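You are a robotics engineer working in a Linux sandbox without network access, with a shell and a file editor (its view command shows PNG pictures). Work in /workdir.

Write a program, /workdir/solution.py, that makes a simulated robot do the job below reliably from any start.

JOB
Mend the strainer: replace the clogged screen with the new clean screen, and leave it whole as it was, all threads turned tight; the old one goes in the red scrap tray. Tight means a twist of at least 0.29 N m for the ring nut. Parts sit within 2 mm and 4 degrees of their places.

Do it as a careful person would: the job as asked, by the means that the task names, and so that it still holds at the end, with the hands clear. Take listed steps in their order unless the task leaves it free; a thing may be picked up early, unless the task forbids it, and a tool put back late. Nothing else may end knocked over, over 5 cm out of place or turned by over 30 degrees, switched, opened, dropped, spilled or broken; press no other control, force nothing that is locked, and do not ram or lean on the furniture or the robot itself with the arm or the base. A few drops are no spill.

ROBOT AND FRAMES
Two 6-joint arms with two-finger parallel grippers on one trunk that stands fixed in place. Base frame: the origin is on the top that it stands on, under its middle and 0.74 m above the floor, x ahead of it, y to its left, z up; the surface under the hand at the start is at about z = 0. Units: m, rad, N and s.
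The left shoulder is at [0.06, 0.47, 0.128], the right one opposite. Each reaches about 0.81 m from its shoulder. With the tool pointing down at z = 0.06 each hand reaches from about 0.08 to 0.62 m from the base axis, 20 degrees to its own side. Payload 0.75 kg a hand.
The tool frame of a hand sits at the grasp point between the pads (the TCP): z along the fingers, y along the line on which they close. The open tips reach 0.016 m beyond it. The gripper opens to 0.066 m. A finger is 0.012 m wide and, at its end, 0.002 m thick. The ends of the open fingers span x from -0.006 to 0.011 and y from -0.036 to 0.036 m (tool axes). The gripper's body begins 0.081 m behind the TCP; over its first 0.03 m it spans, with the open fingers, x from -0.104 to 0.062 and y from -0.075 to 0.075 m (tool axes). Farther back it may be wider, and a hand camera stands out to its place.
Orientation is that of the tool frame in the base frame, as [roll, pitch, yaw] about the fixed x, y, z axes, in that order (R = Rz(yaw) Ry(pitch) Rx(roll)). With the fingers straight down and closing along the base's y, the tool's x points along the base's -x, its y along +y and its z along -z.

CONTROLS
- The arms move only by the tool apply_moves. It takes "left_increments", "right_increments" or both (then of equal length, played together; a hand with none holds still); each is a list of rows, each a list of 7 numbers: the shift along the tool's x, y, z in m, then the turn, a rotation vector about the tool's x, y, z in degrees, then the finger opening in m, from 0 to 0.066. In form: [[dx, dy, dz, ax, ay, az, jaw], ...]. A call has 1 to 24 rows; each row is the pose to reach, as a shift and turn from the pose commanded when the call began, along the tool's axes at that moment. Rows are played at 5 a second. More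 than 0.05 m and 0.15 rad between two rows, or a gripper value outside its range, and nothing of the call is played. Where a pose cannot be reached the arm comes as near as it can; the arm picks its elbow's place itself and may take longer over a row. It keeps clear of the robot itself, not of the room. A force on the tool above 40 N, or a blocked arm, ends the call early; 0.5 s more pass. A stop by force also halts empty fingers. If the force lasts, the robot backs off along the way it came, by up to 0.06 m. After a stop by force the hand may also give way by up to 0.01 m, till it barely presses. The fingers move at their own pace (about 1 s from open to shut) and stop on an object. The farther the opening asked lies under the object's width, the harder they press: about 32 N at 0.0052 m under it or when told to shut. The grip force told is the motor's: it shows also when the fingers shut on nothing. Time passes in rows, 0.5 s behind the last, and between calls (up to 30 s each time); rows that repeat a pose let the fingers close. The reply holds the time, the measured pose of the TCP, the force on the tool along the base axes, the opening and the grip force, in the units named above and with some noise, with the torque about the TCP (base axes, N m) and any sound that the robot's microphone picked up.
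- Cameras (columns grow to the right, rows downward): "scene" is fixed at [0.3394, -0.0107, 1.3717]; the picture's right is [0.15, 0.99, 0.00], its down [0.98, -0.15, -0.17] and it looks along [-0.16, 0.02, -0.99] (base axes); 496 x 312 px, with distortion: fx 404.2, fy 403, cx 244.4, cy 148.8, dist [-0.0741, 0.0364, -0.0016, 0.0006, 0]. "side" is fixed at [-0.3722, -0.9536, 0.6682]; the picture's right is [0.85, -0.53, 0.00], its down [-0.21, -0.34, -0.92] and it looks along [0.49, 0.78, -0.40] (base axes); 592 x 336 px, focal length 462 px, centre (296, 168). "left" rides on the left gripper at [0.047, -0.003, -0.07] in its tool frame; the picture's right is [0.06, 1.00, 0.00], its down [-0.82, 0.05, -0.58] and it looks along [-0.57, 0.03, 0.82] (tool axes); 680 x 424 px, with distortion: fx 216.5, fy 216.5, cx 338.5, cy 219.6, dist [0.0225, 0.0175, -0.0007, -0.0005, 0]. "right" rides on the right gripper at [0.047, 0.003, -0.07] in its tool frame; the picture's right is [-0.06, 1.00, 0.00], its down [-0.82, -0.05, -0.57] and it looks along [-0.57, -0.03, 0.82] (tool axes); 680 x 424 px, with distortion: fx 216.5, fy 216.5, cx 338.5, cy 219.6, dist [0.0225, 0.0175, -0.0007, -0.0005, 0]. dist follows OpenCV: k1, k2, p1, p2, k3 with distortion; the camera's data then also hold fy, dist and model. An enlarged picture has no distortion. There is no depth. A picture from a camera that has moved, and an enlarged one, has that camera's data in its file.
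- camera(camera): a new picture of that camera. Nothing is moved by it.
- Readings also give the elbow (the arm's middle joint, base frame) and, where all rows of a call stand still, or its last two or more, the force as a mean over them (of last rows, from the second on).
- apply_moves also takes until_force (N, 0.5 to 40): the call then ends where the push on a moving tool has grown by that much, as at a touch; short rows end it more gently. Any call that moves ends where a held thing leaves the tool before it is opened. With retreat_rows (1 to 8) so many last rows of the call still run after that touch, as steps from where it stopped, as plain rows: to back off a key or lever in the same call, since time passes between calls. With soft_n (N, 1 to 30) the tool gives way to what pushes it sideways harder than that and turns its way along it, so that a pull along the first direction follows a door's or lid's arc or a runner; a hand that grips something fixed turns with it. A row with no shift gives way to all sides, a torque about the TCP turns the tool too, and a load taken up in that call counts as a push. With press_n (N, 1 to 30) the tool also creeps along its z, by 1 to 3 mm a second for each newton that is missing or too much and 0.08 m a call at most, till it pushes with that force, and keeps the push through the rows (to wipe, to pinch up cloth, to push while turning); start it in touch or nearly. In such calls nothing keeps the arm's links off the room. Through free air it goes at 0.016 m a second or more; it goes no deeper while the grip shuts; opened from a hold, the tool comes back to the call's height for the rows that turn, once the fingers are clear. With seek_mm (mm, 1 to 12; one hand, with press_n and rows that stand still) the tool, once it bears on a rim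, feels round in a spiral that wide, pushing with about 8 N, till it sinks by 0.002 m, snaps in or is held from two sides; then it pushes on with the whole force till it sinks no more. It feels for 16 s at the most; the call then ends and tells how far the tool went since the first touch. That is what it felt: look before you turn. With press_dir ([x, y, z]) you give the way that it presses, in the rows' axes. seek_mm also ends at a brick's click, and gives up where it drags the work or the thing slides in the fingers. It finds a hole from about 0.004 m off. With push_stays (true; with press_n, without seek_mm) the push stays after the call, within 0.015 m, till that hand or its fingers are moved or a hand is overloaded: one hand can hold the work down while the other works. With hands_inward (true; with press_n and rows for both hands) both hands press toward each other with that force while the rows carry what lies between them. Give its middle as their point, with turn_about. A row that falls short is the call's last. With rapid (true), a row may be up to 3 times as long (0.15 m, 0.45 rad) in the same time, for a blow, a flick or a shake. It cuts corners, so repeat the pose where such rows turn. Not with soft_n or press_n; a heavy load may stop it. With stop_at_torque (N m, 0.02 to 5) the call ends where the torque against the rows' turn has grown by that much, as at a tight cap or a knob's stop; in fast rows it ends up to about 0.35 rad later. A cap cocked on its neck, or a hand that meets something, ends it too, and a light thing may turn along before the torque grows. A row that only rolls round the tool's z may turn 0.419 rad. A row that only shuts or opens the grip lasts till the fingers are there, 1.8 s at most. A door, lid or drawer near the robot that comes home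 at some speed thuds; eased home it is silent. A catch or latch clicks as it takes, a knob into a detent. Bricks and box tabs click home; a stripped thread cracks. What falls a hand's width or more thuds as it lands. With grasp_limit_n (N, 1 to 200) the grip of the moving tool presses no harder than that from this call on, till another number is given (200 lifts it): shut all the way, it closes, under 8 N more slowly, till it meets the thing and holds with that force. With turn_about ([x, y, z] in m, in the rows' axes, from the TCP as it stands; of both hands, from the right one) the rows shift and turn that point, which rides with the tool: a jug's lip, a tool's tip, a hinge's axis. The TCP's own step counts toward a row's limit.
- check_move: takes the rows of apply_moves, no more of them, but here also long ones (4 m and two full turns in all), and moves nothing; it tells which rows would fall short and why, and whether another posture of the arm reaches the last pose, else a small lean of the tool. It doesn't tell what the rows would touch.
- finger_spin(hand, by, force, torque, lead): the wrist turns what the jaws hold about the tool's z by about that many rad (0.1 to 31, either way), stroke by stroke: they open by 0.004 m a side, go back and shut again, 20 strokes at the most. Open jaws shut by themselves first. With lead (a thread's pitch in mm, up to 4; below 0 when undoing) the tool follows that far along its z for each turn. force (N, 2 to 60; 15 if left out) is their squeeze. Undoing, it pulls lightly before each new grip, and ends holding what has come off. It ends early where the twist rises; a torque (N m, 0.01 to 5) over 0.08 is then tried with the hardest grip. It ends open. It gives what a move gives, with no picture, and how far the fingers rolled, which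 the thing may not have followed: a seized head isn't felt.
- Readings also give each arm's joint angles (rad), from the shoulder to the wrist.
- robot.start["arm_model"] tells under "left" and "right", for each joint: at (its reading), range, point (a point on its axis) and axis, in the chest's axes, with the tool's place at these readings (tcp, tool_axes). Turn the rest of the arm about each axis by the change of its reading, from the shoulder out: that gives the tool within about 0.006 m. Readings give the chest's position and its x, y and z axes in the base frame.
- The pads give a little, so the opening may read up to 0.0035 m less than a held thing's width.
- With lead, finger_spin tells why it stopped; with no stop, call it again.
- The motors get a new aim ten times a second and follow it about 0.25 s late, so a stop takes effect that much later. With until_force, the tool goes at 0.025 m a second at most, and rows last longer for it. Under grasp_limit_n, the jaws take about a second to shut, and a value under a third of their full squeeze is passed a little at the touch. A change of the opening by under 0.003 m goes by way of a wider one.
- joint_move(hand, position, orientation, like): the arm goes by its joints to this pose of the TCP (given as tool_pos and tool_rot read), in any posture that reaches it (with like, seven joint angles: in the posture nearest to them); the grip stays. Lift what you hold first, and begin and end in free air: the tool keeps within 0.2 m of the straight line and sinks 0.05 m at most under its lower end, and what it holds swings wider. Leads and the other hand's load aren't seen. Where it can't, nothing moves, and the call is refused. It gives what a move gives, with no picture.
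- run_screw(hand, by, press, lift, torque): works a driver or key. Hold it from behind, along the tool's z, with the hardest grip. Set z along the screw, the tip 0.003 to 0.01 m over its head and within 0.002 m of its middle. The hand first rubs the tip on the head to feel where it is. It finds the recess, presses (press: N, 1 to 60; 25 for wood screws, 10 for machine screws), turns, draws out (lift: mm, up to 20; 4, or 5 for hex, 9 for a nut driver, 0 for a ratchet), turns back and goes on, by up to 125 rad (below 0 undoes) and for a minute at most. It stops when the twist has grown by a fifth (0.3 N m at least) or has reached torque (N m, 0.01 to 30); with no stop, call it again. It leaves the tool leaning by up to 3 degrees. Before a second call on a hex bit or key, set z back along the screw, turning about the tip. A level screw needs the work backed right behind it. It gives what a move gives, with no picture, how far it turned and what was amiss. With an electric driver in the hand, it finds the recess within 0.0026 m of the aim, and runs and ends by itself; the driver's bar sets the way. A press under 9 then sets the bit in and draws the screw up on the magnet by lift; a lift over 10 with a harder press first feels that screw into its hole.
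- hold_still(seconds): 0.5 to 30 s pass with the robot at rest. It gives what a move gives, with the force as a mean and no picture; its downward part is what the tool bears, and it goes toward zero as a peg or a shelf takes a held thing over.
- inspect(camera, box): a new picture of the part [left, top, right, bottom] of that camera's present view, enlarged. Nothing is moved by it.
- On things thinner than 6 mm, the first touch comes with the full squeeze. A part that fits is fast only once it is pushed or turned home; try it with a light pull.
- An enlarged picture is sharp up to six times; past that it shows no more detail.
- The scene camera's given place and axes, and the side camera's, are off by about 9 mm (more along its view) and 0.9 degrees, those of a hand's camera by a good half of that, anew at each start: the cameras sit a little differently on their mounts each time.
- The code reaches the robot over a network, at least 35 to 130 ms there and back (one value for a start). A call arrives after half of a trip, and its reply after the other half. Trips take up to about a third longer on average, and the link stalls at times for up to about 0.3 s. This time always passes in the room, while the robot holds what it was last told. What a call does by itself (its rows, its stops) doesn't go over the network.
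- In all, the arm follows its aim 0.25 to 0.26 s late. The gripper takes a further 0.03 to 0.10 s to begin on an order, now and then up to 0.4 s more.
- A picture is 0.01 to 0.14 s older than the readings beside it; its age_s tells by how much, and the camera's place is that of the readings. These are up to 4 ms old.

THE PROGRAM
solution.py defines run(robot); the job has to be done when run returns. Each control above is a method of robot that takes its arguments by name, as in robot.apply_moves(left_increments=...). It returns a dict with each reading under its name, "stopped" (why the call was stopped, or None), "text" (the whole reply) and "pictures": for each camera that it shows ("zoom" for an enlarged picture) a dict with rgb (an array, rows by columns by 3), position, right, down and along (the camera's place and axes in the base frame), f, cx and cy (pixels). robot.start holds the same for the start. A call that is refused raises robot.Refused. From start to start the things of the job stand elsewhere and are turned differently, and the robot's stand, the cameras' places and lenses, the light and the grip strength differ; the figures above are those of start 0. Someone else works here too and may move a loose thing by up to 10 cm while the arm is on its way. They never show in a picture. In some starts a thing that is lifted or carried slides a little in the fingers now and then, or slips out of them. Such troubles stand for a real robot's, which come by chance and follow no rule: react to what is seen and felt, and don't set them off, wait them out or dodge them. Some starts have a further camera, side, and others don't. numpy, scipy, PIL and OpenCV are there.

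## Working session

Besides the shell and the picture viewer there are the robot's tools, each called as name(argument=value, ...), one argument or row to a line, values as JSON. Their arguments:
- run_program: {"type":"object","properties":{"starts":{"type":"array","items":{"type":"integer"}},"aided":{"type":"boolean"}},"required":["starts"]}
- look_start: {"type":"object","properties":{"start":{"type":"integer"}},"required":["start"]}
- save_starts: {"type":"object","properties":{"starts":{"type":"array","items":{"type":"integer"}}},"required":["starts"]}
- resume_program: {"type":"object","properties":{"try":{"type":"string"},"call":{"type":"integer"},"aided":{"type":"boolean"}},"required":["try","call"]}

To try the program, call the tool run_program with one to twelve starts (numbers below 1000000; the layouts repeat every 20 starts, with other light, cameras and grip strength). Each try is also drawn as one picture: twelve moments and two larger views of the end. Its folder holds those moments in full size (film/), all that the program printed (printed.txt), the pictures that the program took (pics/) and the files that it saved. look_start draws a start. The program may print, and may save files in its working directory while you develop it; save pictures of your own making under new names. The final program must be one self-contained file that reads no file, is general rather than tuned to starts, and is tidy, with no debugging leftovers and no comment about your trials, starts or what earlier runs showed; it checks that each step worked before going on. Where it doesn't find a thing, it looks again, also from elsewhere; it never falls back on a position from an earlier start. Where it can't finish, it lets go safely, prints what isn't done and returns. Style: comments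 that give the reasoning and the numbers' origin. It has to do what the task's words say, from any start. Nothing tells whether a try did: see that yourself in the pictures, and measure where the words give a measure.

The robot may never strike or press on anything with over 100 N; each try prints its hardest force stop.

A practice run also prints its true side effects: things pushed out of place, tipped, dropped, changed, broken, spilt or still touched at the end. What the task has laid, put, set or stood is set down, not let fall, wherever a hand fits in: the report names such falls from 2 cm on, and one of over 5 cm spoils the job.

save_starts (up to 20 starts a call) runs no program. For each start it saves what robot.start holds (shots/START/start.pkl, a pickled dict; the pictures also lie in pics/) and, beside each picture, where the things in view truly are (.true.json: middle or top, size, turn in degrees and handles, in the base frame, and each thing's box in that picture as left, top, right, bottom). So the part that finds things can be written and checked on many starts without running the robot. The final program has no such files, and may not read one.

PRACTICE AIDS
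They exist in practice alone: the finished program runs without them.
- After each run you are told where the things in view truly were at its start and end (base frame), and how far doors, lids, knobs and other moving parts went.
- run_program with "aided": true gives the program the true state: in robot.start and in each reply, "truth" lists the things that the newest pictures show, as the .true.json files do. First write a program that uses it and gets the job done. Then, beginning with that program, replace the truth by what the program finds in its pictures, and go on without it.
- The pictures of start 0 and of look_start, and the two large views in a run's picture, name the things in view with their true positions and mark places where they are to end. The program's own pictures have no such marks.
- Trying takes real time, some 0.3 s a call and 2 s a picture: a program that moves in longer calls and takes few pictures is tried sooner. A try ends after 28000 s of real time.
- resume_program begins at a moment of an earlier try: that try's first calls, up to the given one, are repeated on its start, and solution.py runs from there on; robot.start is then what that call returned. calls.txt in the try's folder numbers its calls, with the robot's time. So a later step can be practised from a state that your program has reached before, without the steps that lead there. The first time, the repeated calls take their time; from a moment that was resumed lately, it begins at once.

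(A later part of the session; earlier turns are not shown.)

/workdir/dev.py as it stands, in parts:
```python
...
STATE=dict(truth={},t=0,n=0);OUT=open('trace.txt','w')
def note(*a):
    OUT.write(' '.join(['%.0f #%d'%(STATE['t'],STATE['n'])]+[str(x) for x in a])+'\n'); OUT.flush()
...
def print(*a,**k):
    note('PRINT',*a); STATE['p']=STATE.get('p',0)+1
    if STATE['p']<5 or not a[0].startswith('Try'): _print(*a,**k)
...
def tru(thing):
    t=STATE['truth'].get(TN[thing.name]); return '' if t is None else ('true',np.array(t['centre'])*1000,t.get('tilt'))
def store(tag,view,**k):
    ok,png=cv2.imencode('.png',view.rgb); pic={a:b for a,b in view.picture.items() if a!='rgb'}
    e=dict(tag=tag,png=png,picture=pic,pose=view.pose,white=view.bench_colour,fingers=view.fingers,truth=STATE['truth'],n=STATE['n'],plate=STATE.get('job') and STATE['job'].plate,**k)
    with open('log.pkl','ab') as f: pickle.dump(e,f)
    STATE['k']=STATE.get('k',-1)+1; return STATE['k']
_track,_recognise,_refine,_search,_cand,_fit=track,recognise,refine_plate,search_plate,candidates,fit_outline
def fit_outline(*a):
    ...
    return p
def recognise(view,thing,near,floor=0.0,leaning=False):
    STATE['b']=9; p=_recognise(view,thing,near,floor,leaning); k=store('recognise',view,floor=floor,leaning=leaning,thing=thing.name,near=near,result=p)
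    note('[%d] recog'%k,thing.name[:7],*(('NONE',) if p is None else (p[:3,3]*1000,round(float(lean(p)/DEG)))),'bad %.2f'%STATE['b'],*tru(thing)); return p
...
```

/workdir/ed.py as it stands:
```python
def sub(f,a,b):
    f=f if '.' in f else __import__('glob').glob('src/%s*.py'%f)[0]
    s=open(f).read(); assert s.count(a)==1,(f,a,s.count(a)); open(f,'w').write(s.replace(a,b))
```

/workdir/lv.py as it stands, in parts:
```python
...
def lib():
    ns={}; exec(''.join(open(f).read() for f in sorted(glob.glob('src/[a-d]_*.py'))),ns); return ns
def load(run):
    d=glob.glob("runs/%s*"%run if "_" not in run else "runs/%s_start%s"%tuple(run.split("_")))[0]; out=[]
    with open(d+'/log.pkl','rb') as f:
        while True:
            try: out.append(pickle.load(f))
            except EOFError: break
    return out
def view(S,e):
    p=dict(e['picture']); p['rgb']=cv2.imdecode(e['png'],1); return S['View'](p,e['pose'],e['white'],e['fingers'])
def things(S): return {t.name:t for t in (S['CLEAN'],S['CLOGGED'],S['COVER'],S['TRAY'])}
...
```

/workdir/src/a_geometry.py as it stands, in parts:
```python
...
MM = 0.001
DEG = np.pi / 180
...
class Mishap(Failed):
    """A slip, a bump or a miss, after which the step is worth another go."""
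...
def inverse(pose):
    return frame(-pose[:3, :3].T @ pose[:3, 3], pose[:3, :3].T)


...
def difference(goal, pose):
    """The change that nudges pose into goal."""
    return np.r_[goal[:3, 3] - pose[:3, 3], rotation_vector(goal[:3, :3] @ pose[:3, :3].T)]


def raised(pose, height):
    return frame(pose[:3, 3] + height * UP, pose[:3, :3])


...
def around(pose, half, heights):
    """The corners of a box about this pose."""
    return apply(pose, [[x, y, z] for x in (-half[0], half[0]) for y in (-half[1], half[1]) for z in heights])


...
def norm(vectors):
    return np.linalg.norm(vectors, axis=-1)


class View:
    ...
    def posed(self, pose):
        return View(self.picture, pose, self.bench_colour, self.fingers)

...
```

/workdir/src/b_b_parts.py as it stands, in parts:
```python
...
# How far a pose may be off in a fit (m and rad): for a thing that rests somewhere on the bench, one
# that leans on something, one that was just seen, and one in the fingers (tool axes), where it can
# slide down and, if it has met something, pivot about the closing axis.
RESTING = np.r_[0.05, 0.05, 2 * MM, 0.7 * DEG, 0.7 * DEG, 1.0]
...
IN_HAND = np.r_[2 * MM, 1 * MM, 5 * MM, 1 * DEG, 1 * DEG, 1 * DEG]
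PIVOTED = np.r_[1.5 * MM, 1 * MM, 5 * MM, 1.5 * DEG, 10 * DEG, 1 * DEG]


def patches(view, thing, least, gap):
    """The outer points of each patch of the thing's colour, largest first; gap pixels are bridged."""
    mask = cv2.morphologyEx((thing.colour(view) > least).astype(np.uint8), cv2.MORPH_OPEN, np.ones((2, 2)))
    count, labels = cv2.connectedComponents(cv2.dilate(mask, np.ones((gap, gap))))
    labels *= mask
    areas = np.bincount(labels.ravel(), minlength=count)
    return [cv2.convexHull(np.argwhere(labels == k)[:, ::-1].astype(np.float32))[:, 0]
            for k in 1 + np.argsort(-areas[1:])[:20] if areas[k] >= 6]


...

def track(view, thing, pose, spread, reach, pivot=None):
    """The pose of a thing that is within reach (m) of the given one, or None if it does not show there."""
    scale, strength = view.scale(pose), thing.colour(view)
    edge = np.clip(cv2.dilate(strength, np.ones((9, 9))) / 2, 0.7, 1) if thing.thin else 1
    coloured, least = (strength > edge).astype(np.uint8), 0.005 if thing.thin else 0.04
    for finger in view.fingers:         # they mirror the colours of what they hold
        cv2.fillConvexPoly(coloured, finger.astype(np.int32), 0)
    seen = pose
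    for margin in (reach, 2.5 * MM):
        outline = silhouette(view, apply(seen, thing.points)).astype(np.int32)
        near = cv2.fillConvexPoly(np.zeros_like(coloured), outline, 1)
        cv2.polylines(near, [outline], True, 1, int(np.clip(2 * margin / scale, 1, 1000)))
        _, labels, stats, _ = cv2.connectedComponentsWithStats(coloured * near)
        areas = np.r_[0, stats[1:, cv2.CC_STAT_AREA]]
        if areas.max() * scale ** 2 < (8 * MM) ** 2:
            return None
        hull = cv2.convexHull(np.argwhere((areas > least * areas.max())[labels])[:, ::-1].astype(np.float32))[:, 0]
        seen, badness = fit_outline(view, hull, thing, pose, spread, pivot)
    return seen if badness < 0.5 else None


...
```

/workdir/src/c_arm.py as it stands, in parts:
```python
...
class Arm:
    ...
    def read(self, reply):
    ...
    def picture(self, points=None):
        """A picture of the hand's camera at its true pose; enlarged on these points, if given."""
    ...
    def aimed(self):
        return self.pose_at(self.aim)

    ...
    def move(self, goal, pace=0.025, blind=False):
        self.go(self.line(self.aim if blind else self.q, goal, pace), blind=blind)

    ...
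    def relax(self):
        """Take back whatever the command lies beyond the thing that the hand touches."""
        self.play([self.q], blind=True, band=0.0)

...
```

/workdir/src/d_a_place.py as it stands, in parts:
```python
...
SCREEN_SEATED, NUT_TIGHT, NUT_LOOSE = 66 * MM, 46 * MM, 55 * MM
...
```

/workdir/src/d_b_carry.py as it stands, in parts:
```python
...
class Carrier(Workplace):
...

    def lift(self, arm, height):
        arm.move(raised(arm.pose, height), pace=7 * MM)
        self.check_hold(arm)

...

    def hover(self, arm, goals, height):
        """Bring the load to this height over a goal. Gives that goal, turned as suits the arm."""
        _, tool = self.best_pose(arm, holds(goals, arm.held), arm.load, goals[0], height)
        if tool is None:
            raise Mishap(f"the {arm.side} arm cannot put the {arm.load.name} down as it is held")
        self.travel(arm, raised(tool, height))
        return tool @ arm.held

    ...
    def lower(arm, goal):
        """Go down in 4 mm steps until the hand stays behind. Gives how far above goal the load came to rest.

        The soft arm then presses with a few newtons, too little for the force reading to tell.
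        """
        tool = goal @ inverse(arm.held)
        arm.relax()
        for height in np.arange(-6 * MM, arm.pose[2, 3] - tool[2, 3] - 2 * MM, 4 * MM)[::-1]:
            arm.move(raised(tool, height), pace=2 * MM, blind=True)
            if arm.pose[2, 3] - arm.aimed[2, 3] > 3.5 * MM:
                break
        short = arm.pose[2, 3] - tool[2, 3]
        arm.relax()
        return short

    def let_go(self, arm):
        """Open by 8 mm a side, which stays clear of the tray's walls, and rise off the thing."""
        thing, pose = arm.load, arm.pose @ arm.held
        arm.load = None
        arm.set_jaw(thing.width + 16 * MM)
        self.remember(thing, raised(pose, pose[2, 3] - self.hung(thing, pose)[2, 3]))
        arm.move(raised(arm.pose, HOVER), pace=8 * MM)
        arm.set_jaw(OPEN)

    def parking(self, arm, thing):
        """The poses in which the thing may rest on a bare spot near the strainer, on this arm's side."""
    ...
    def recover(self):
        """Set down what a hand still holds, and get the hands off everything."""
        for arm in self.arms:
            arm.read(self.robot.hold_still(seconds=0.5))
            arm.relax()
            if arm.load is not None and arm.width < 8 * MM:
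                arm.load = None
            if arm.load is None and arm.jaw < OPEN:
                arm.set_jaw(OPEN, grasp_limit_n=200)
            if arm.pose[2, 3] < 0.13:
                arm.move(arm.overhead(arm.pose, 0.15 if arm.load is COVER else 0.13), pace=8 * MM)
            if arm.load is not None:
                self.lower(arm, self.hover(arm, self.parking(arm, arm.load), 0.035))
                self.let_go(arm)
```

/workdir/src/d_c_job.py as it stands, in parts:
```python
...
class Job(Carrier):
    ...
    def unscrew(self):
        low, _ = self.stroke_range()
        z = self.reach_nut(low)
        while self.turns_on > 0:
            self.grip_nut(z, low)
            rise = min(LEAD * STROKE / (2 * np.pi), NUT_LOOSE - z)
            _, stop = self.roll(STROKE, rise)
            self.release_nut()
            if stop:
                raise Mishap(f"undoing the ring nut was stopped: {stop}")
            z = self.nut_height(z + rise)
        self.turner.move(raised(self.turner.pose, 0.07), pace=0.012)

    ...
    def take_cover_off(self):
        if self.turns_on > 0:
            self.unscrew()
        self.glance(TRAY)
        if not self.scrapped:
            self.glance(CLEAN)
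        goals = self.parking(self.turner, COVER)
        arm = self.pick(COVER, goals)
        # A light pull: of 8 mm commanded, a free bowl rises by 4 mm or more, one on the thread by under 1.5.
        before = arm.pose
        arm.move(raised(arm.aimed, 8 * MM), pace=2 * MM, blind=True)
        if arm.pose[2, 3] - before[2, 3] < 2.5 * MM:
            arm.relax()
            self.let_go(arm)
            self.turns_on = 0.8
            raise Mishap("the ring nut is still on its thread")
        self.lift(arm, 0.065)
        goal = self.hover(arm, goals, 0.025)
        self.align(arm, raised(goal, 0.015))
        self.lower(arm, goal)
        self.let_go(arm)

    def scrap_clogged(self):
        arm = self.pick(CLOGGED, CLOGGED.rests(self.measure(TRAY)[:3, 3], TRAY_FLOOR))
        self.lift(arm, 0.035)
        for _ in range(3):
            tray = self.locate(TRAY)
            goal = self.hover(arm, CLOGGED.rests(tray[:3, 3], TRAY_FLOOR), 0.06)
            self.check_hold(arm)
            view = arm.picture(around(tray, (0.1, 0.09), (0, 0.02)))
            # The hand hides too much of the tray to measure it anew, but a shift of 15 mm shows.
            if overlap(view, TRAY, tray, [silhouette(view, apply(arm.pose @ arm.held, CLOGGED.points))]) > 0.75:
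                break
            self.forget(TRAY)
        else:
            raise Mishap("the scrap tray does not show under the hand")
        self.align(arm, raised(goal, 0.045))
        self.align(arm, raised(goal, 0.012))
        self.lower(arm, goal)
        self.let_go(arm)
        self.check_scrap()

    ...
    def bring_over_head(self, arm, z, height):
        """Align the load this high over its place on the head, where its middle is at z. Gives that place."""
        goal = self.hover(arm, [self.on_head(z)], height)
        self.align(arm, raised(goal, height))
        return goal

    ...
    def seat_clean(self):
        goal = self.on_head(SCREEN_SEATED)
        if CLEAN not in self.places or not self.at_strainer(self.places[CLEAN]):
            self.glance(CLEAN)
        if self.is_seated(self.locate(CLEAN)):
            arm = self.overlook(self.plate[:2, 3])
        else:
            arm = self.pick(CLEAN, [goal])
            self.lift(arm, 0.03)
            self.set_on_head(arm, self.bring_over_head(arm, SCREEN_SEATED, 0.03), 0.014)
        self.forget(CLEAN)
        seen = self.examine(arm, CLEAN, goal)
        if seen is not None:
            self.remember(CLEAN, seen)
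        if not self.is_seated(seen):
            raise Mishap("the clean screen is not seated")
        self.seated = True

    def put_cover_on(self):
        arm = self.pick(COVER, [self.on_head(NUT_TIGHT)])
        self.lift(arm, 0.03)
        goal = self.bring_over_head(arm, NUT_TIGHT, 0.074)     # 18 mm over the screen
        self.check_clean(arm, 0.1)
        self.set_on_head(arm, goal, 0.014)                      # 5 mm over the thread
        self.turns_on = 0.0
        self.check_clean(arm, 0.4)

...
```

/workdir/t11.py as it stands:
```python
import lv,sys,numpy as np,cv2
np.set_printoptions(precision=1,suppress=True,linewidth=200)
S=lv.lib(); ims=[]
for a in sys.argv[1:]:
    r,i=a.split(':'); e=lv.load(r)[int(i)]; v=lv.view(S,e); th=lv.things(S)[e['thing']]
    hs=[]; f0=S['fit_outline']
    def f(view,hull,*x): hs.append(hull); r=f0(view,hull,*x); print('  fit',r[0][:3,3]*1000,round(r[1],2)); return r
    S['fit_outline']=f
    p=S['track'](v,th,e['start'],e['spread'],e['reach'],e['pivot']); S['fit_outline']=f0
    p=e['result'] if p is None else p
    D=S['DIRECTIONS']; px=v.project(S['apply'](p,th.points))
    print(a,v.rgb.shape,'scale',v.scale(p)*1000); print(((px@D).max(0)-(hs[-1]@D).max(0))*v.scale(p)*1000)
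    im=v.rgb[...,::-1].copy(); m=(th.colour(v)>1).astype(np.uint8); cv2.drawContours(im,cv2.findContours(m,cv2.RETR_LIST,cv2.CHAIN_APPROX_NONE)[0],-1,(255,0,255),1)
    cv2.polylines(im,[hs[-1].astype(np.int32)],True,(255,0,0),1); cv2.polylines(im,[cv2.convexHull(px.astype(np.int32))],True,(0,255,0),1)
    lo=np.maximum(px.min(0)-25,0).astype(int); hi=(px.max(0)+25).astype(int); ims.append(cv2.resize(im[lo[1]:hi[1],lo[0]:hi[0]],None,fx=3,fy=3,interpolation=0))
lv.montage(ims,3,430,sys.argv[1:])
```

```bash
cd /workdir && grep -n -B12 -A14 "PRINT Trying" runs/024_start37/trace.txt | cut -c1-190
```

```text
85-225 #123 [33] track bowl wi d [-0.8 -0.1  0.4] [ 0.   0.1 -0.1] at [298.2  79.8  55.1] bad 0.04 true [300.  80.  55.] 0
86-227 #124    settle [0.5 1.  1.9]
87-227 #125    sight 6 [-0.2 -0.2  0.1] [-0.2 -0.  -0. ] 
88-227 #125 [34] track bowl wi d [ 0.   0.  -0.4] [ 0.   0.1 -1.1] at [298.2  79.8  54.7] bad 0.04 true [300.  80.  55.] 0
89-230 #127    settle [ 0.3 -0.6  0.6]
90-230 #128    sight 6 [ 0.4  0.3 -0.1] [ 0.1 -0.  -0. ] 
91-230 #128 [35] track bowl wi d [ 0.  -0.1 -0.5] [ 0.   0.  -0.2] at [298.2  79.7  54.2] bad 0.04 true [300.  80.  55.] 0
92-233 #130    settle [ 0.3  0.4 -1.1]
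93-235 #131 jaw left [298.   79.3  86.6] yaw -150 pitch 0 w 42.2 32.6
94-236 #132       lag -0.3 z 92.9 [1.2, -0.7, -0.9]
95-240 #134 [36] hold bowl wi NONE bad 0.59 true [300.  78.  95.] 2
96-240 #134 [37] hold bowl wi NONE bad 0.59 true [300.  78.  95.] 2
97:240 #134 PRINT Trying again: the bowl with its nut has shifted too far in the fingers.
98-240 #134 == recover
99-252 #138 travel left [189.5 200.1  80.4] yaw 30 pitch 0 miss [ 1.9 -1.3 -5.5]
100-254 #140       lag 2.2 z 85.6 [-0.1, -1.2, -4.7]
101-256 #141       lag 3.0 z 82.4 [1.6, -2.5, -3.0]
102-257 #142       lag 3.7 z 79.1 [1.6, -2.7, -4.7]
103-258 #143 lower short 33.7 miss [ 0.3 -2. ]
104-260 #144 jaw left [188.8 202.5  81.2] yaw 30 pitch 0 w 58.6 0.1
105-264 #146 jaw left [187.8 205.1 143.6] yaw 30 pitch 1 w 65.8 0.1
106-266 #148 == scrap_clogged
107-270 #149 travel left [200. 300. 300.] yaw -0 pitch 0 miss [ 0.2 -1.2 -1. ]
108-274 #150 travel right [356.  -83.6 150. ] yaw 93 pitch 0 miss [ 0.8  0.1 -2.2]
109-274 #151 [38] track scrap t d [-0.2  1.6 -0.3] [0. 0. 0.] at [355.8 -82.   16. ] bad 0.00 true [356. -83.  18.] 0
110-282 #153 travel right [299.   79.8 132. ] yaw -165 pitch 40 miss [-0.1 -2.1  4.9]
111-282 #154    sight 8 [-0.5 -0.2 -1. ] [0.2 0.3 0.2] 
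```

```bash
cd /workdir && awk '/== put_cover_on/{f=1} f' runs/024_start30/trace.txt | head -34 | grep -v "cand\|sight [4-8]" | cut -c1-170; python3 lv.py 024_30 3 420 61 62 63 64 65 024_37:36
```

```text
382 #226 == put_cover_on
386 #227 travel left [ 79.5 167.7 103.1] yaw -0 pitch 0 miss [-0.8 -0.6 -1.4]
386 #228 [62] track bowl wi d [-0.7  2.3  0.3] [ 0.1 -0.1 -0.6] at [ 78.9 169.5   8.4] bad 0.03 true [ 70. 170.   9.] 0
388 #229    settle [ 0.1 -0.5  1.1]
388 #230 [63] track bowl wi d [ 0.1 -0.1 -0.2] [ 0.  -0.1  0.5] at [ 79.  169.5   8.2] bad 0.03 true [ 70. 170.   9.] 0
392 #233    settle [-0.4  0.4  0.1]
392 #234 [64] track bowl wi d [ 0.1  0.1 -0.3] [ 0.  -0.1  1.2] at [ 79.1 169.5   7.9] bad 0.03 true [ 70. 170.   9.] 0
392 #234    settle [-0.4  0.5 -0.2]
394 #235 jaw left [ 79.7 169.5  43.2] yaw 0 pitch 0 w 41.9 31.1
396 #237 [65] hold bowl wi d [ 0.5 -0.1  3.5] [0.  0.2 0. ] at [ 1.1 -0.1 43.8] bad 0.39 true [ 70. 170.  17.] 4
405 #239 travel left [207.1  79.  163.8] yaw -165 pitch 0 miss [1.5 0.1 2.8]
408 #241    settle [-0.1 -0.4 -0.6]
408 #243 [66] hold bowl wi d [ 0.3 -0.2  3.4] [ 0.1  0.1 -0. ] at [ 1.  -0.2 43.7] bad 0.41 true [199.  80. 106.] 4
408 #244 ring [19.4 30.6 46. ]
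414 #248    settle [ 0.6  0.1 -1.1]
414 #250 [67] hold bowl wi d [ 1.3 -0.5  4.3] [ 0.3  0.3 -0. ] at [ 1.9 -0.5 44.6] bad 0.21 true [200.  80.  55.] 0
417 #252       lag 3.7 z 104.3 [-2.7, 0.4, 10.3]
418 #253 lower short 13.7 miss [1.5 0.7]
424 #258    settle [ 0.3  0.1 -0.2]
424 #260 [68] hold bowl wi d [ 1.3 -0.4  4.1] [ 0.2  0.2 -0. ] at [ 1.9 -0.4 44.4] bad 0.20 true [200.  80.  55.] 0
427 #262       lag 4.2 z 104.7 [-8.9, 8.1, 2.3]
428 #263 lower short 14.2 miss [0.1 0.2]
434 #268    settle [ 1.5  0.1 -0.4]
434 #270 [69] hold bowl wi d [ 0.8 -0.5  4.5] [ 0.2  0.2 -0. ] at [ 1.4 -0.5 44.8] bad 0.23 true [200.  80.  55.] 0
440 #274    settle [ 0.9  0.1 -0.6]
440 #276 [70] hold bowl wi d [-0.2 -0.7  4.3] [ 0.3  0.  -0. ] at [ 0.4 -0.7 44.6] bad 0.24 true [200.  80.  55.] 0
445 #280    settle [ 1.2  0.3 -0.7]
445 #282 [71] hold bowl wi d [-1.  -1.   3.6] [ 0.5 -0.1 -0. ] at [-0.3 -1.  43.9] bad 0.28 true [200.  80.  55.] 0
```

View /workdir/v/m.png

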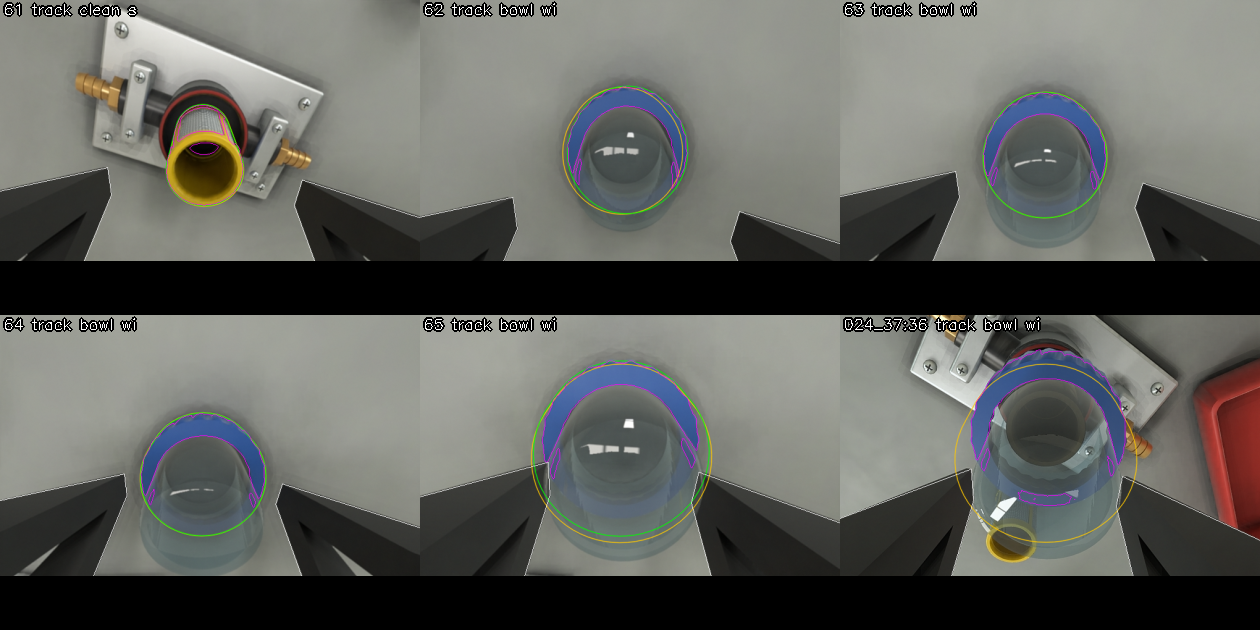

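```bash
cd /workdir && awk '/== seat_clean/{f=1} /== screw_on/{f=0} f' runs/024_start24/trace.txt | grep "lag\|lower\|travel\|settle" | tail -42 | cut -c1-150; echo; grep " jaw left\| hold bowl\|travel left" runs/024_start30/trace.txt | awk '$1>490' | grep -A1 "w 4[0-9]" | cut -c1-170
```

```text
352 #202    settle [ 0.1 -0.3  1.7]
357 #208    settle [0.5 0.3 0.5]
360 #212       lag 2.9 z 83.7 [-3.7, -12.7, -5.1]
362 #213       lag 3.6 z 80.5 [-3.1, -8.9, -4.1]
363 #214 lower short 9.6 miss [0.4 0.8]
365 #216    settle [ 0.4 -0.1 -1.1]
368 #220       lag 0.1 z 81.4 [1.4, 5.7, -0.6]
370 #221       lag -1.0 z 75.9 [-2.1, -9.5, -3.7]
372 #222       lag 1.5 z 74.4 [-1.1, -4.9, -0.8]
373 #223       lag 2.2 z 71.1 [-0.8, -4.2, -1.5]
375 #224       lag 5.3 z 70.2 [-0.4, -1.8, 0.3]
376 #225 lower short -0.7 miss [-0.1 -0.1]
387 #230 travel right [ 200. -300.  300.] yaw -0 pitch 0 miss [ 0.7  5.6 -4.3]
391 #231 travel left [ 76.4 175.4 103.9] yaw -0 pitch 0 miss [-2.1  1.1  5.4]
394 #234    settle [0.8 0.2 0.4]
399 #239    settle [-0.7  0.5 -0.1]
399 #240    settle [-0.7  0.3 -0.4]
413 #245 travel left [195.6  75.2 160.5] yaw -166 pitch 0 miss [-0.5 -1.5  1.6]
418 #249    settle [-0.  -0.2 -0.3]
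424 #256    settle [0.2 0.7 0.6]
429 #262    settle [ 0.1 -1.2 -0.5]
431 #265    settle [0.3 0.4 0.2]
434 #269       lag -0.0 z 95.7 [-0.8, 4.6, -4.2]
435 #270       lag 0.7 z 92.4 [-0.9, 1.9, -3.1]
437 #271       lag 3.7 z 91.4 [1.6, -4.0, 5.1]
438 #272 lower short 5.7 miss [0.6 1. ]
442 #275    settle [-0.1  0.  -0.8]
445 #279       lag 0.3 z 95.8 [-1.9, 1.9, -3.5]
447 #280       lag 1.5 z 93.1 [1.5, -3.1, -0.6]
448 #281       lag 3.5 z 91.1 [-2.6, 3.4, 1.6]
449 #282 lower short 5.5 miss [0.3 0.6]
452 #284    settle [ 0.3 -0.1 -0.7]
455 #288       lag 2.1 z 97.5 [3.0, -8.1, 1.8]
457 #289       lag 2.0 z 93.4 [0.3, 0.3, -1.7]
459 #290       lag 5.5 z 92.9 [-0.9, 1.1, 2.4]
460 #291 lower short 7.5 miss [-0.4  2.5]
465 #295    settle [-0.1 -0.1 -1.1]
468 #299       lag 2.6 z 97.9 [1.1, 1.8, -2.5]
469 #300       lag 1.9 z 93.2 [5.3, -11.8, 2.8]
471 #301       lag 2.3 z 89.6 [4.2, -13.5, 2.6]
473 #302       lag 4.0 z 87.3 [0.5, -1.2, 1.4]
474 #303 lower short 2.0 miss [-0.6  2.2]

497 #314 jaw left [ 81.3 166.8  56.4] yaw 0 pitch 0 w 41.6 30.8
499 #316 [76] hold bowl wi d [-0.6 -0.   4.6] [ 0. -0.  0.] at [-2.1 -0.  45.8] bad 0.24 true [ 77. 167.  35.] 0
--
736 #540 jaw left [ 79.6 165.6  49.3] yaw 0 pitch 0 w 41.8 31.1
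738 #542 [122] hold bowl wi d [-0.1  0.5  2.7] [-0.2 -0.1 -0. ] at [-1.5  0.5 43.8] bad 0.03 true [ 74. 165.  36.] 0
```

```bash
cd /workdir && cat > t15.py <<'E'
import lv,sys,glob,numpy as np,cv2
np.set_printoptions(precision=1,suppress=True,linewidth=200)
S=lv.lib(); T=lv.things(S); f0=S['fit_outline']; st={}; MM=.001; DEG=np.pi/180
def f(*x): q=f0(*x); st['b']=q[1]; return q
S['fit_outline']=f
SL=np.r_[2*MM,1*MM,8*MM,1.5*DEG,4*DEG,1*DEG]
for a in sys.argv[1:]:
    r,_,ids=a.partition(':'); L=lv.load(r); seen=set()
    for i,e in enumerate(L):
        if e['tag']=='track' and e['pivot'] is not None and (str(i) in ids.split(',') if ids else e['thing'] not in seen or i%4==0):
            seen.add(e['thing']); v=lv.view(S,e); o=[]
            for sl,sp in ((0,S['IN_HAND']),(0,S['PIVOTED']),(.016,SL)):
                st['b']=9; p=S['track'](v,T[e['thing']],S['raised'](e['start'],sl),sp,e['reach'],e['pivot'])
                if p is None: o.append('None %.2f'%st['b']); continue
                dd=S['difference'](p,e['start']); o.append('%s t%.1f b%.2f'%(dd[:3]*1000,np.degrees(dd[4]),st['b']))
            print(r,i,e['thing'][:5],*o,sep=' | ')
E
python3 t15.py 024_30:65,66,67,68,71,76,122 024_37:36 024_24 024_25 024_32 024_38
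```

```text
024_30 | 65 | bowl  | [ 0.5 -0.1  3.5] t0.2 b0.39 | [ 0.5 -0.1  3.1] t1.0 b0.39 | [-0.6  0.1 17.3] t-0.7 b0.05
024_30 | 66 | bowl  | [ 0.3 -0.2  3.4] t0.1 b0.41 | [ 0.3 -0.2  3.1] t0.7 b0.40 | [-0.8 -0.  17.5] t-0.9 b0.05
024_30 | 67 | bowl  | [ 1.3 -0.5  4.3] t0.3 b0.21 | [ 1.3 -0.6  3.5] t1.9 b0.25 | [ 0.9 -0.5 10.5] t0.4 b0.10
024_30 | 68 | bowl  | [ 1.3 -0.4  4.1] t0.2 b0.20 | [ 1.3 -0.4  3.4] t1.8 b0.24 | [ 0.9 -0.3  9.9] t0.4 b0.10
024_30 | 71 | bowl  | [-1.  -1.   3.6] t-0.1 b0.28 | [-0.9 -1.1  3.8] t-1.0 b0.24 | [-1.5 -1.1 10.9] t-1.5 b0.08
024_30 | 76 | bowl  | [-0.6 -0.   4.6] t-0.0 b0.24 | [-0.6 -0.   4.8] t-0.5 b0.24 | [-1.2  0.1 11.6] t-1.2 b0.02
024_30 | 122 | bowl  | [-0.1  0.5  2.7] t-0.1 b0.03 | [-0.1  0.5  2.8] t-0.3 b0.03 | [-0.3  0.6  4.7] t-0.6 b0.04
024_37 | 36 | bowl  | None 0.59 | None 0.59 | [ 0.4  0.9 22.4] t0.2 b0.05
024_24 | 34 | bowl  | [ 0.5 -1.   0.2] t0.1 b0.03 | [ 0.5 -1.   0. ] t0.6 b0.03 | [ 0.4 -1.   1.8] t-0.0 b0.06
024_24 | 40 | clogg | [ 3.  -0.  -1.9] t0.4 b0.07 | [ 1.3 -0.1 -0.7] t4.8 b0.06 | [ 1.9 -0.1 -1.1] t3.0 b0.07
024_24 | 44 | clogg | [ 2.2 -0.1 -1.5] t0.3 b0.02 | [ 0.8 -0.2 -0.5] t3.6 b0.02 | [ 1.4 -0.1 -0.9] t2.2 b0.03
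024_24 | 52 | clean | [-0.2 -0.1  0.1] t-0.1 b0.05 | [ 0.1 -0.1 -0.1] t-0.8 b0.05 | [-0.2 -0.1  0.1] t-0.2 b0.08
024_24 | 56 | clean | [ 1.1  0.  -1.9] t0.2 b0.04 | [ 0.4  0.  -1.3] t2.0 b0.03 | [ 0.6  0.  -1.5] t1.3 b0.06
024_24 | 64 | bowl  | [ 0.3 -0.2 -1.2] t0.0 b0.07 | [ 0.3 -0.2 -1.2] t0.2 b0.07 | [ 0.1 -0.2  1.3] t-0.3 b0.15
024_24 | 68 | bowl  | [ 0.2  0.1 -1.3] t-0.0 b0.05 | [ 0.2  0.1 -1.3] t-0.0 b0.05 | [-0.   0.1  1.2] t-0.5 b0.13
024_25 | 34 | bowl  | [ 0.5  0.9 -0.7] t-0.0 b0.06 | [ 0.5  1.  -0.6] t0.3 b0.06 | [0.5 1.  0.4] t-0.1 b0.10
024_25 | 40 | clogg | [ 0.2 -0.   0.1] t-0.0 b0.00 | [ 0.1 -0.  -0.1] t-0.6 b0.00 | [ 0.5 -0.   0.5] t1.1 b0.02
024_25 | 44 | clogg | [ 0.4 -0.  -0.3] t-0.0 b0.00 | [ 0.1 -0.  -0.6] t-1.0 b0.00 | [ 0.7 -0.   0.1] t1.0 b0.02
024_25 | 52 | clean | [ 0.1  0.1 -0. ] t0.0 b0.01 | [0.  0.1 0.1] t0.2 b0.01 | [-0.2  0.1  0.2] t0.5 b0.02
024_25 | 60 | bowl  | [-0.2  0.3 -0.3] t-0.1 b0.04 | [-0.2  0.4 -0.2] t-0.6 b0.03 | [-0.2  0.4  0.8] t-0.7 b0.07
024_32 | 37 | bowl  | [ 0.3  1.  -0.4] t-0.0 b0.04 | [ 0.3  1.  -0.3] t-0.0 b0.04 | [0.2 1.1 0.8] t-0.3 b0.07
024_32 | 43 | clogg | [ 1.   0.3 -2.2] t-0.1 b0.44 | [-0.   0.3 -3. ] t-3.1 b0.41 | [ 0.5 -0.  -0. ] t0.1 b0.15
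024_32 | 44 | clogg | [ 0.6 -0.1 -0.2] t-0.0 b0.01 | [ 0.2 -0.1 -0.4] t-1.1 b0.01 | [ 0.7 -0.1 -0.1] t0.4 b0.03
024_32 | 55 | clean | [-0.1  0.  -0. ] t-0.0 b0.01 | [-0.  -0.  -0.1] t-0.1 b0.01 | [-0.2  0.   0.1] t0.3 b0.02
024_32 | 56 | clean | [ 0.4 -0.  -0.2] t0.1 b0.02 | [ 0.1 -0.   0. ] t0.7 b0.01 | [ 0. -0.  0.] t0.8 b0.04
024_32 | 64 | bowl  | [-0.1 -0.4 -0.1] t-0.1 b0.04 | [-0.1 -0.5  0.1] t-0.4 b0.04 | [-0.2 -0.4  1.4] t-0.6 b0.08
024_38 | 36 | bowl  | [ 0.5  0.7 -0.2] t0.0 b0.04 | [ 0.5  0.7 -0.2] t0.4 b0.04 | [0.4 0.8 1.2] t-0.1 b0.08
024_38 | 42 | clogg | [-0.5 -0.3 -0.3] t0.0 b0.02 | [-0.1 -0.2 -0.2] t1.1 b0.02 | [-0.6 -0.3 -0.3] t0.0 b0.04
024_38 | 54 | clean | [-0.3  0.  -0. ] t-0.1 b0.01 | [-0.1  0.1 -0.1] t-0.7 b0.01 | [-0.4  0.   0. ] t0.1 b0.03
024_38 | 56 | clean | [ 0.3 -0.1 -0.5] t-0.0 b0.02 | [ 0.2 -0.1 -0.5] t0.1 b0.02 | [ 0.2 -0.1 -0.4] t0.2 b0.04
024_38 | 64 | bowl  | [ 0.5 -0.7  0.2] t0.1 b0.04 | [ 0.5 -0.7  0. ] t0.6 b0.04 | [ 0.2 -0.4  3. ] t0.0 b0.17
```

```bash
cd /workdir && python3 - <<'E'
from ed import sub
sub('b_b','''# that leans on something, one that was just seen, and one in the fingers (tool axes), where it can
# slide down and, if it has met something, pivot about the closing axis.''','''# that leans on something, one that was just seen, and one in the fingers (tool axes): as gripped,
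# pivoted about the closing axis by a touch, or slid down.''')
sub('b_b','''PIVOTED = np.r_[1.5 * MM, 1 * MM, 5 * MM, 1.5 * DEG, 10 * DEG, 1 * DEG]
''','''PIVOTED = np.r_[1.5 * MM, 1 * MM, 5 * MM, 1.5 * DEG, 10 * DEG, 1 * DEG]
SLID = np.r_[5 * MM, 1 * MM, 8 * MM, 1.5 * DEG, 4 * DEG, 1 * DEG]
''')
sub('b_b','''def track(view, thing, pose, spread, reach, pivot=None):
    """The pose of a thing that is within reach (m) of the given one, or None if it does not show there."""
''','''def fit_near(view, thing, pose, spread, reach, pivot=None):
    """Like fit_outline, for what has the thing's colour within reach (m) of the given pose."""
''')
sub('b_b','''        if areas.max() * scale ** 2 < (8 * MM) ** 2:
            return None
''','''        if areas.max() * scale ** 2 < (8 * MM) ** 2:
            return pose, 1.0
''')
sub('b_b','''    return seen if badness < 0.5 else None
''','''    return seen, badness


def track(view, thing, pose, spread, reach):
    """The pose of a thing that is within reach of the given one, or None if it does not show there."""
    seen, badness = fit_near(view, thing, pose, spread, reach)
    return seen if badness < MISFIT else None
''')
sub('b_b','''

def patches(''','''MISFIT = 0.5        # the badness from which a fit is rejected; a clear view gives under 0.15


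def patches(''')
import re
s=open('src/d_b_carry.py').read()
a=s.index('    def lift(self'); b=s.index('    def hover(self')
s=s[:a]+'''    def lift(self, arm, height, firm=False):
        arm.move(raised(arm.pose, height), pace=7 * MM)
        self.check_hold(arm, firm)

    @staticmethod
    def check_hold(arm, firm=False):
        """Measure how the load sits in the fingers.

        A slide's length shows only to about 5 mm: enough to set the load down, not to fit it into the
        strainer. That needs a firm hold.
        """
        thing, gripped = arm.load, arm.gripped
        if abs(arm.width - thing.width) > 5 * MM:
            raise Mishap(f"the {thing.name} has slipped from the fingers")
        box = around(arm.pose @ gripped, (thing.radius + 0.01,) * 2, (-thing.half - 0.022, thing.half + 0.006))
        view = arm.picture(box).posed(arm.mount)

        def fit(start, spread):
            return fit_near(view, thing, start, spread, 15 * MM, pivot=np.eye(4))
        held, badness = fit(gripped, IN_HAND)
        if badness > 0.15 or norm(difference(held, gripped)[:3]) > 3 * MM:
            slid = inverse(arm.pose) @ raised(arm.pose @ gripped, -14 * MM)
            held, badness = min((held, badness + 0.03), fit(gripped, PIVOTED), fit(slid, SLID), key=lambda fit: fit[1])
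        if badness > MISFIT:
            raise Mishap(f"the {thing.name} does not show in the fingers")
        arm.held = held
        if firm and norm(difference(held, gripped)[:3]) > 8 * MM:
            raise Mishap(f"the {thing.name} has slid in the fingers")

'''+s[b:]
open('src/d_b_carry.py','w').write(s)
sub('d_b','''            self.check_hold(arm)
            miss =''','''            self.check_hold(arm, firm=precise)
            miss =''')
sub('d_b','''        The soft arm then presses with a few newtons, too little for the force reading to tell.
        """
        tool = goal @ inverse(arm.held)
        arm.relax()
        for height in np.arange(-6 * MM, arm.pose[2, 3] - tool[2, 3] - 2 * MM, 4 * MM)[::-1]:
            arm.move(raised(tool, height), pace=2 * MM, blind=True)
            if arm.pose[2, 3] - arm.aimed[2, 3] > 3.5 * MM:
                break
''','''        The soft arm then presses with a few newtons, too little for the force reading to tell.
        Friction too can keep it 4 mm behind, but stalls it only on the first step.
        """
        tool, before = goal @ inverse(arm.held), np.inf
        arm.relax()
        for height in np.arange(-10 * MM, arm.pose[2, 3] - tool[2, 3] - 2 * MM, 4 * MM)[::-1]:
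            arm.move(raised(tool, height), pace=2 * MM, blind=True)
            z = arm.pose[2, 3]
            if z - arm.aimed[2, 3] > (3.5 if before - z < 1.5 * MM else 7) * MM:
                break
            before = z
''')
sub('d_b','''    def let_go(self, arm):
        """Open by 8 mm a side, which stays clear of the tray's walls, and rise off the thing."""
        thing, pose = arm.load, arm.pose @ arm.held
        arm.load = None
''','''    def let_go(self, arm, pose):
        """Open by 8 mm a side, which stays clear of the tray's walls, and rise off the thing left at pose."""
        thing, arm.load = arm.load, None
''')
sub('d_b','''                self.lower(arm, self.hover(arm, self.parking(arm, arm.load), 0.035))
                self.let_go(arm)''','''                goal = self.hover(arm, self.parking(arm, arm.load), 0.035)
                self.lower(arm, goal)
                self.let_go(arm, goal)''')
sub('d_c','''            arm.relax()
            self.let_go(arm)''','''            arm.relax()
            self.let_go(arm, before @ arm.held)''')
s=open('src/d_c_job.py').read()
s=s.replace('self.let_go(arm)\n','self.let_go(arm, goal)\n').replace('self.lift(arm, 0.03)','self.lift(arm, 0.03, firm=True)')
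s=s.replace('''        goal = self.bring_over_head(arm, NUT_TIGHT, 0.074)     # 18 mm over the screen
''','''        goal = self.bring_over_head(arm, NUT_TIGHT, 0.08)       # 23 mm over the screen
''')
open('src/d_c_job.py','w').write(s)
sub('c_arm','''        if stop:
            self.reach = max(self.reach - 0.01, 0.53)       # in case it was the friction
''','''        if stop:
            if "force" in stop:
                self.reach = max(self.reach - 0.01, 0.53)   # in case it was the friction
''')
s=open('dev.py').read()
a=s.index('_track,_recognise'); b=s.index('def recognise')
s=s[:a]+'''_near,_recognise,_refine,_search,_cand=fit_near,recognise,refine_plate,search_plate,candidates
def fit_near(view,thing,pose,spread,reach,pivot=None):
    p,b=r=_near(view,thing,pose,spread,reach,pivot); STATE['b']=b
    if b>MISFIT: p=None
    if _insp.currentframe().f_back.f_back.f_code.co_name!='recognise':
        k=store('track',view,thing=thing.name,points=thing.points,pivot=pivot,start=pose,spread=spread,reach=reach,result=p,badness=b)
        note('[%d]'%k,'track' if pivot is None else 'hold' if spread is IN_HAND else 'pivot' if spread is PIVOTED else 'slid',thing.name[:7],*(('NONE',) if p is None else ('d',difference(p,pose)[:3]*1000,difference(p,pose)[3:]/DEG,'at',p[:3,3]*1000)),'bad %.2f'%b,*tru(thing))
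    return r
'''+s[b:]
open('dev.py','w').write(s)
E
sed -i "s/S\['track'\](v,th,e\['start'\],e\['spread'\],e\['reach'\],e\['pivot'\])/S['fit_near'](v,th,e['start'],e['spread'],e['reach'],e['pivot'])[0]/" t11.py
grep -n "let_go" src/*.py; ./build.sh dev.py; python3 lv.py 024_32 3 420 15 31 43 024_24:37 024_28:41 024_37:59
```

```text
src/d_b_carry.py:171:    def let_go(self, arm, pose):
src/d_b_carry.py:203:                self.let_go(arm, goal)
src/d_c_job.py:117:            self.let_go(arm, before @ arm.held)
src/d_c_job.py:124:        self.let_go(arm, goal)
src/d_c_job.py:143:        self.let_go(arm, goal)
src/d_c_job.py:184:                self.let_go(arm, goal)
```

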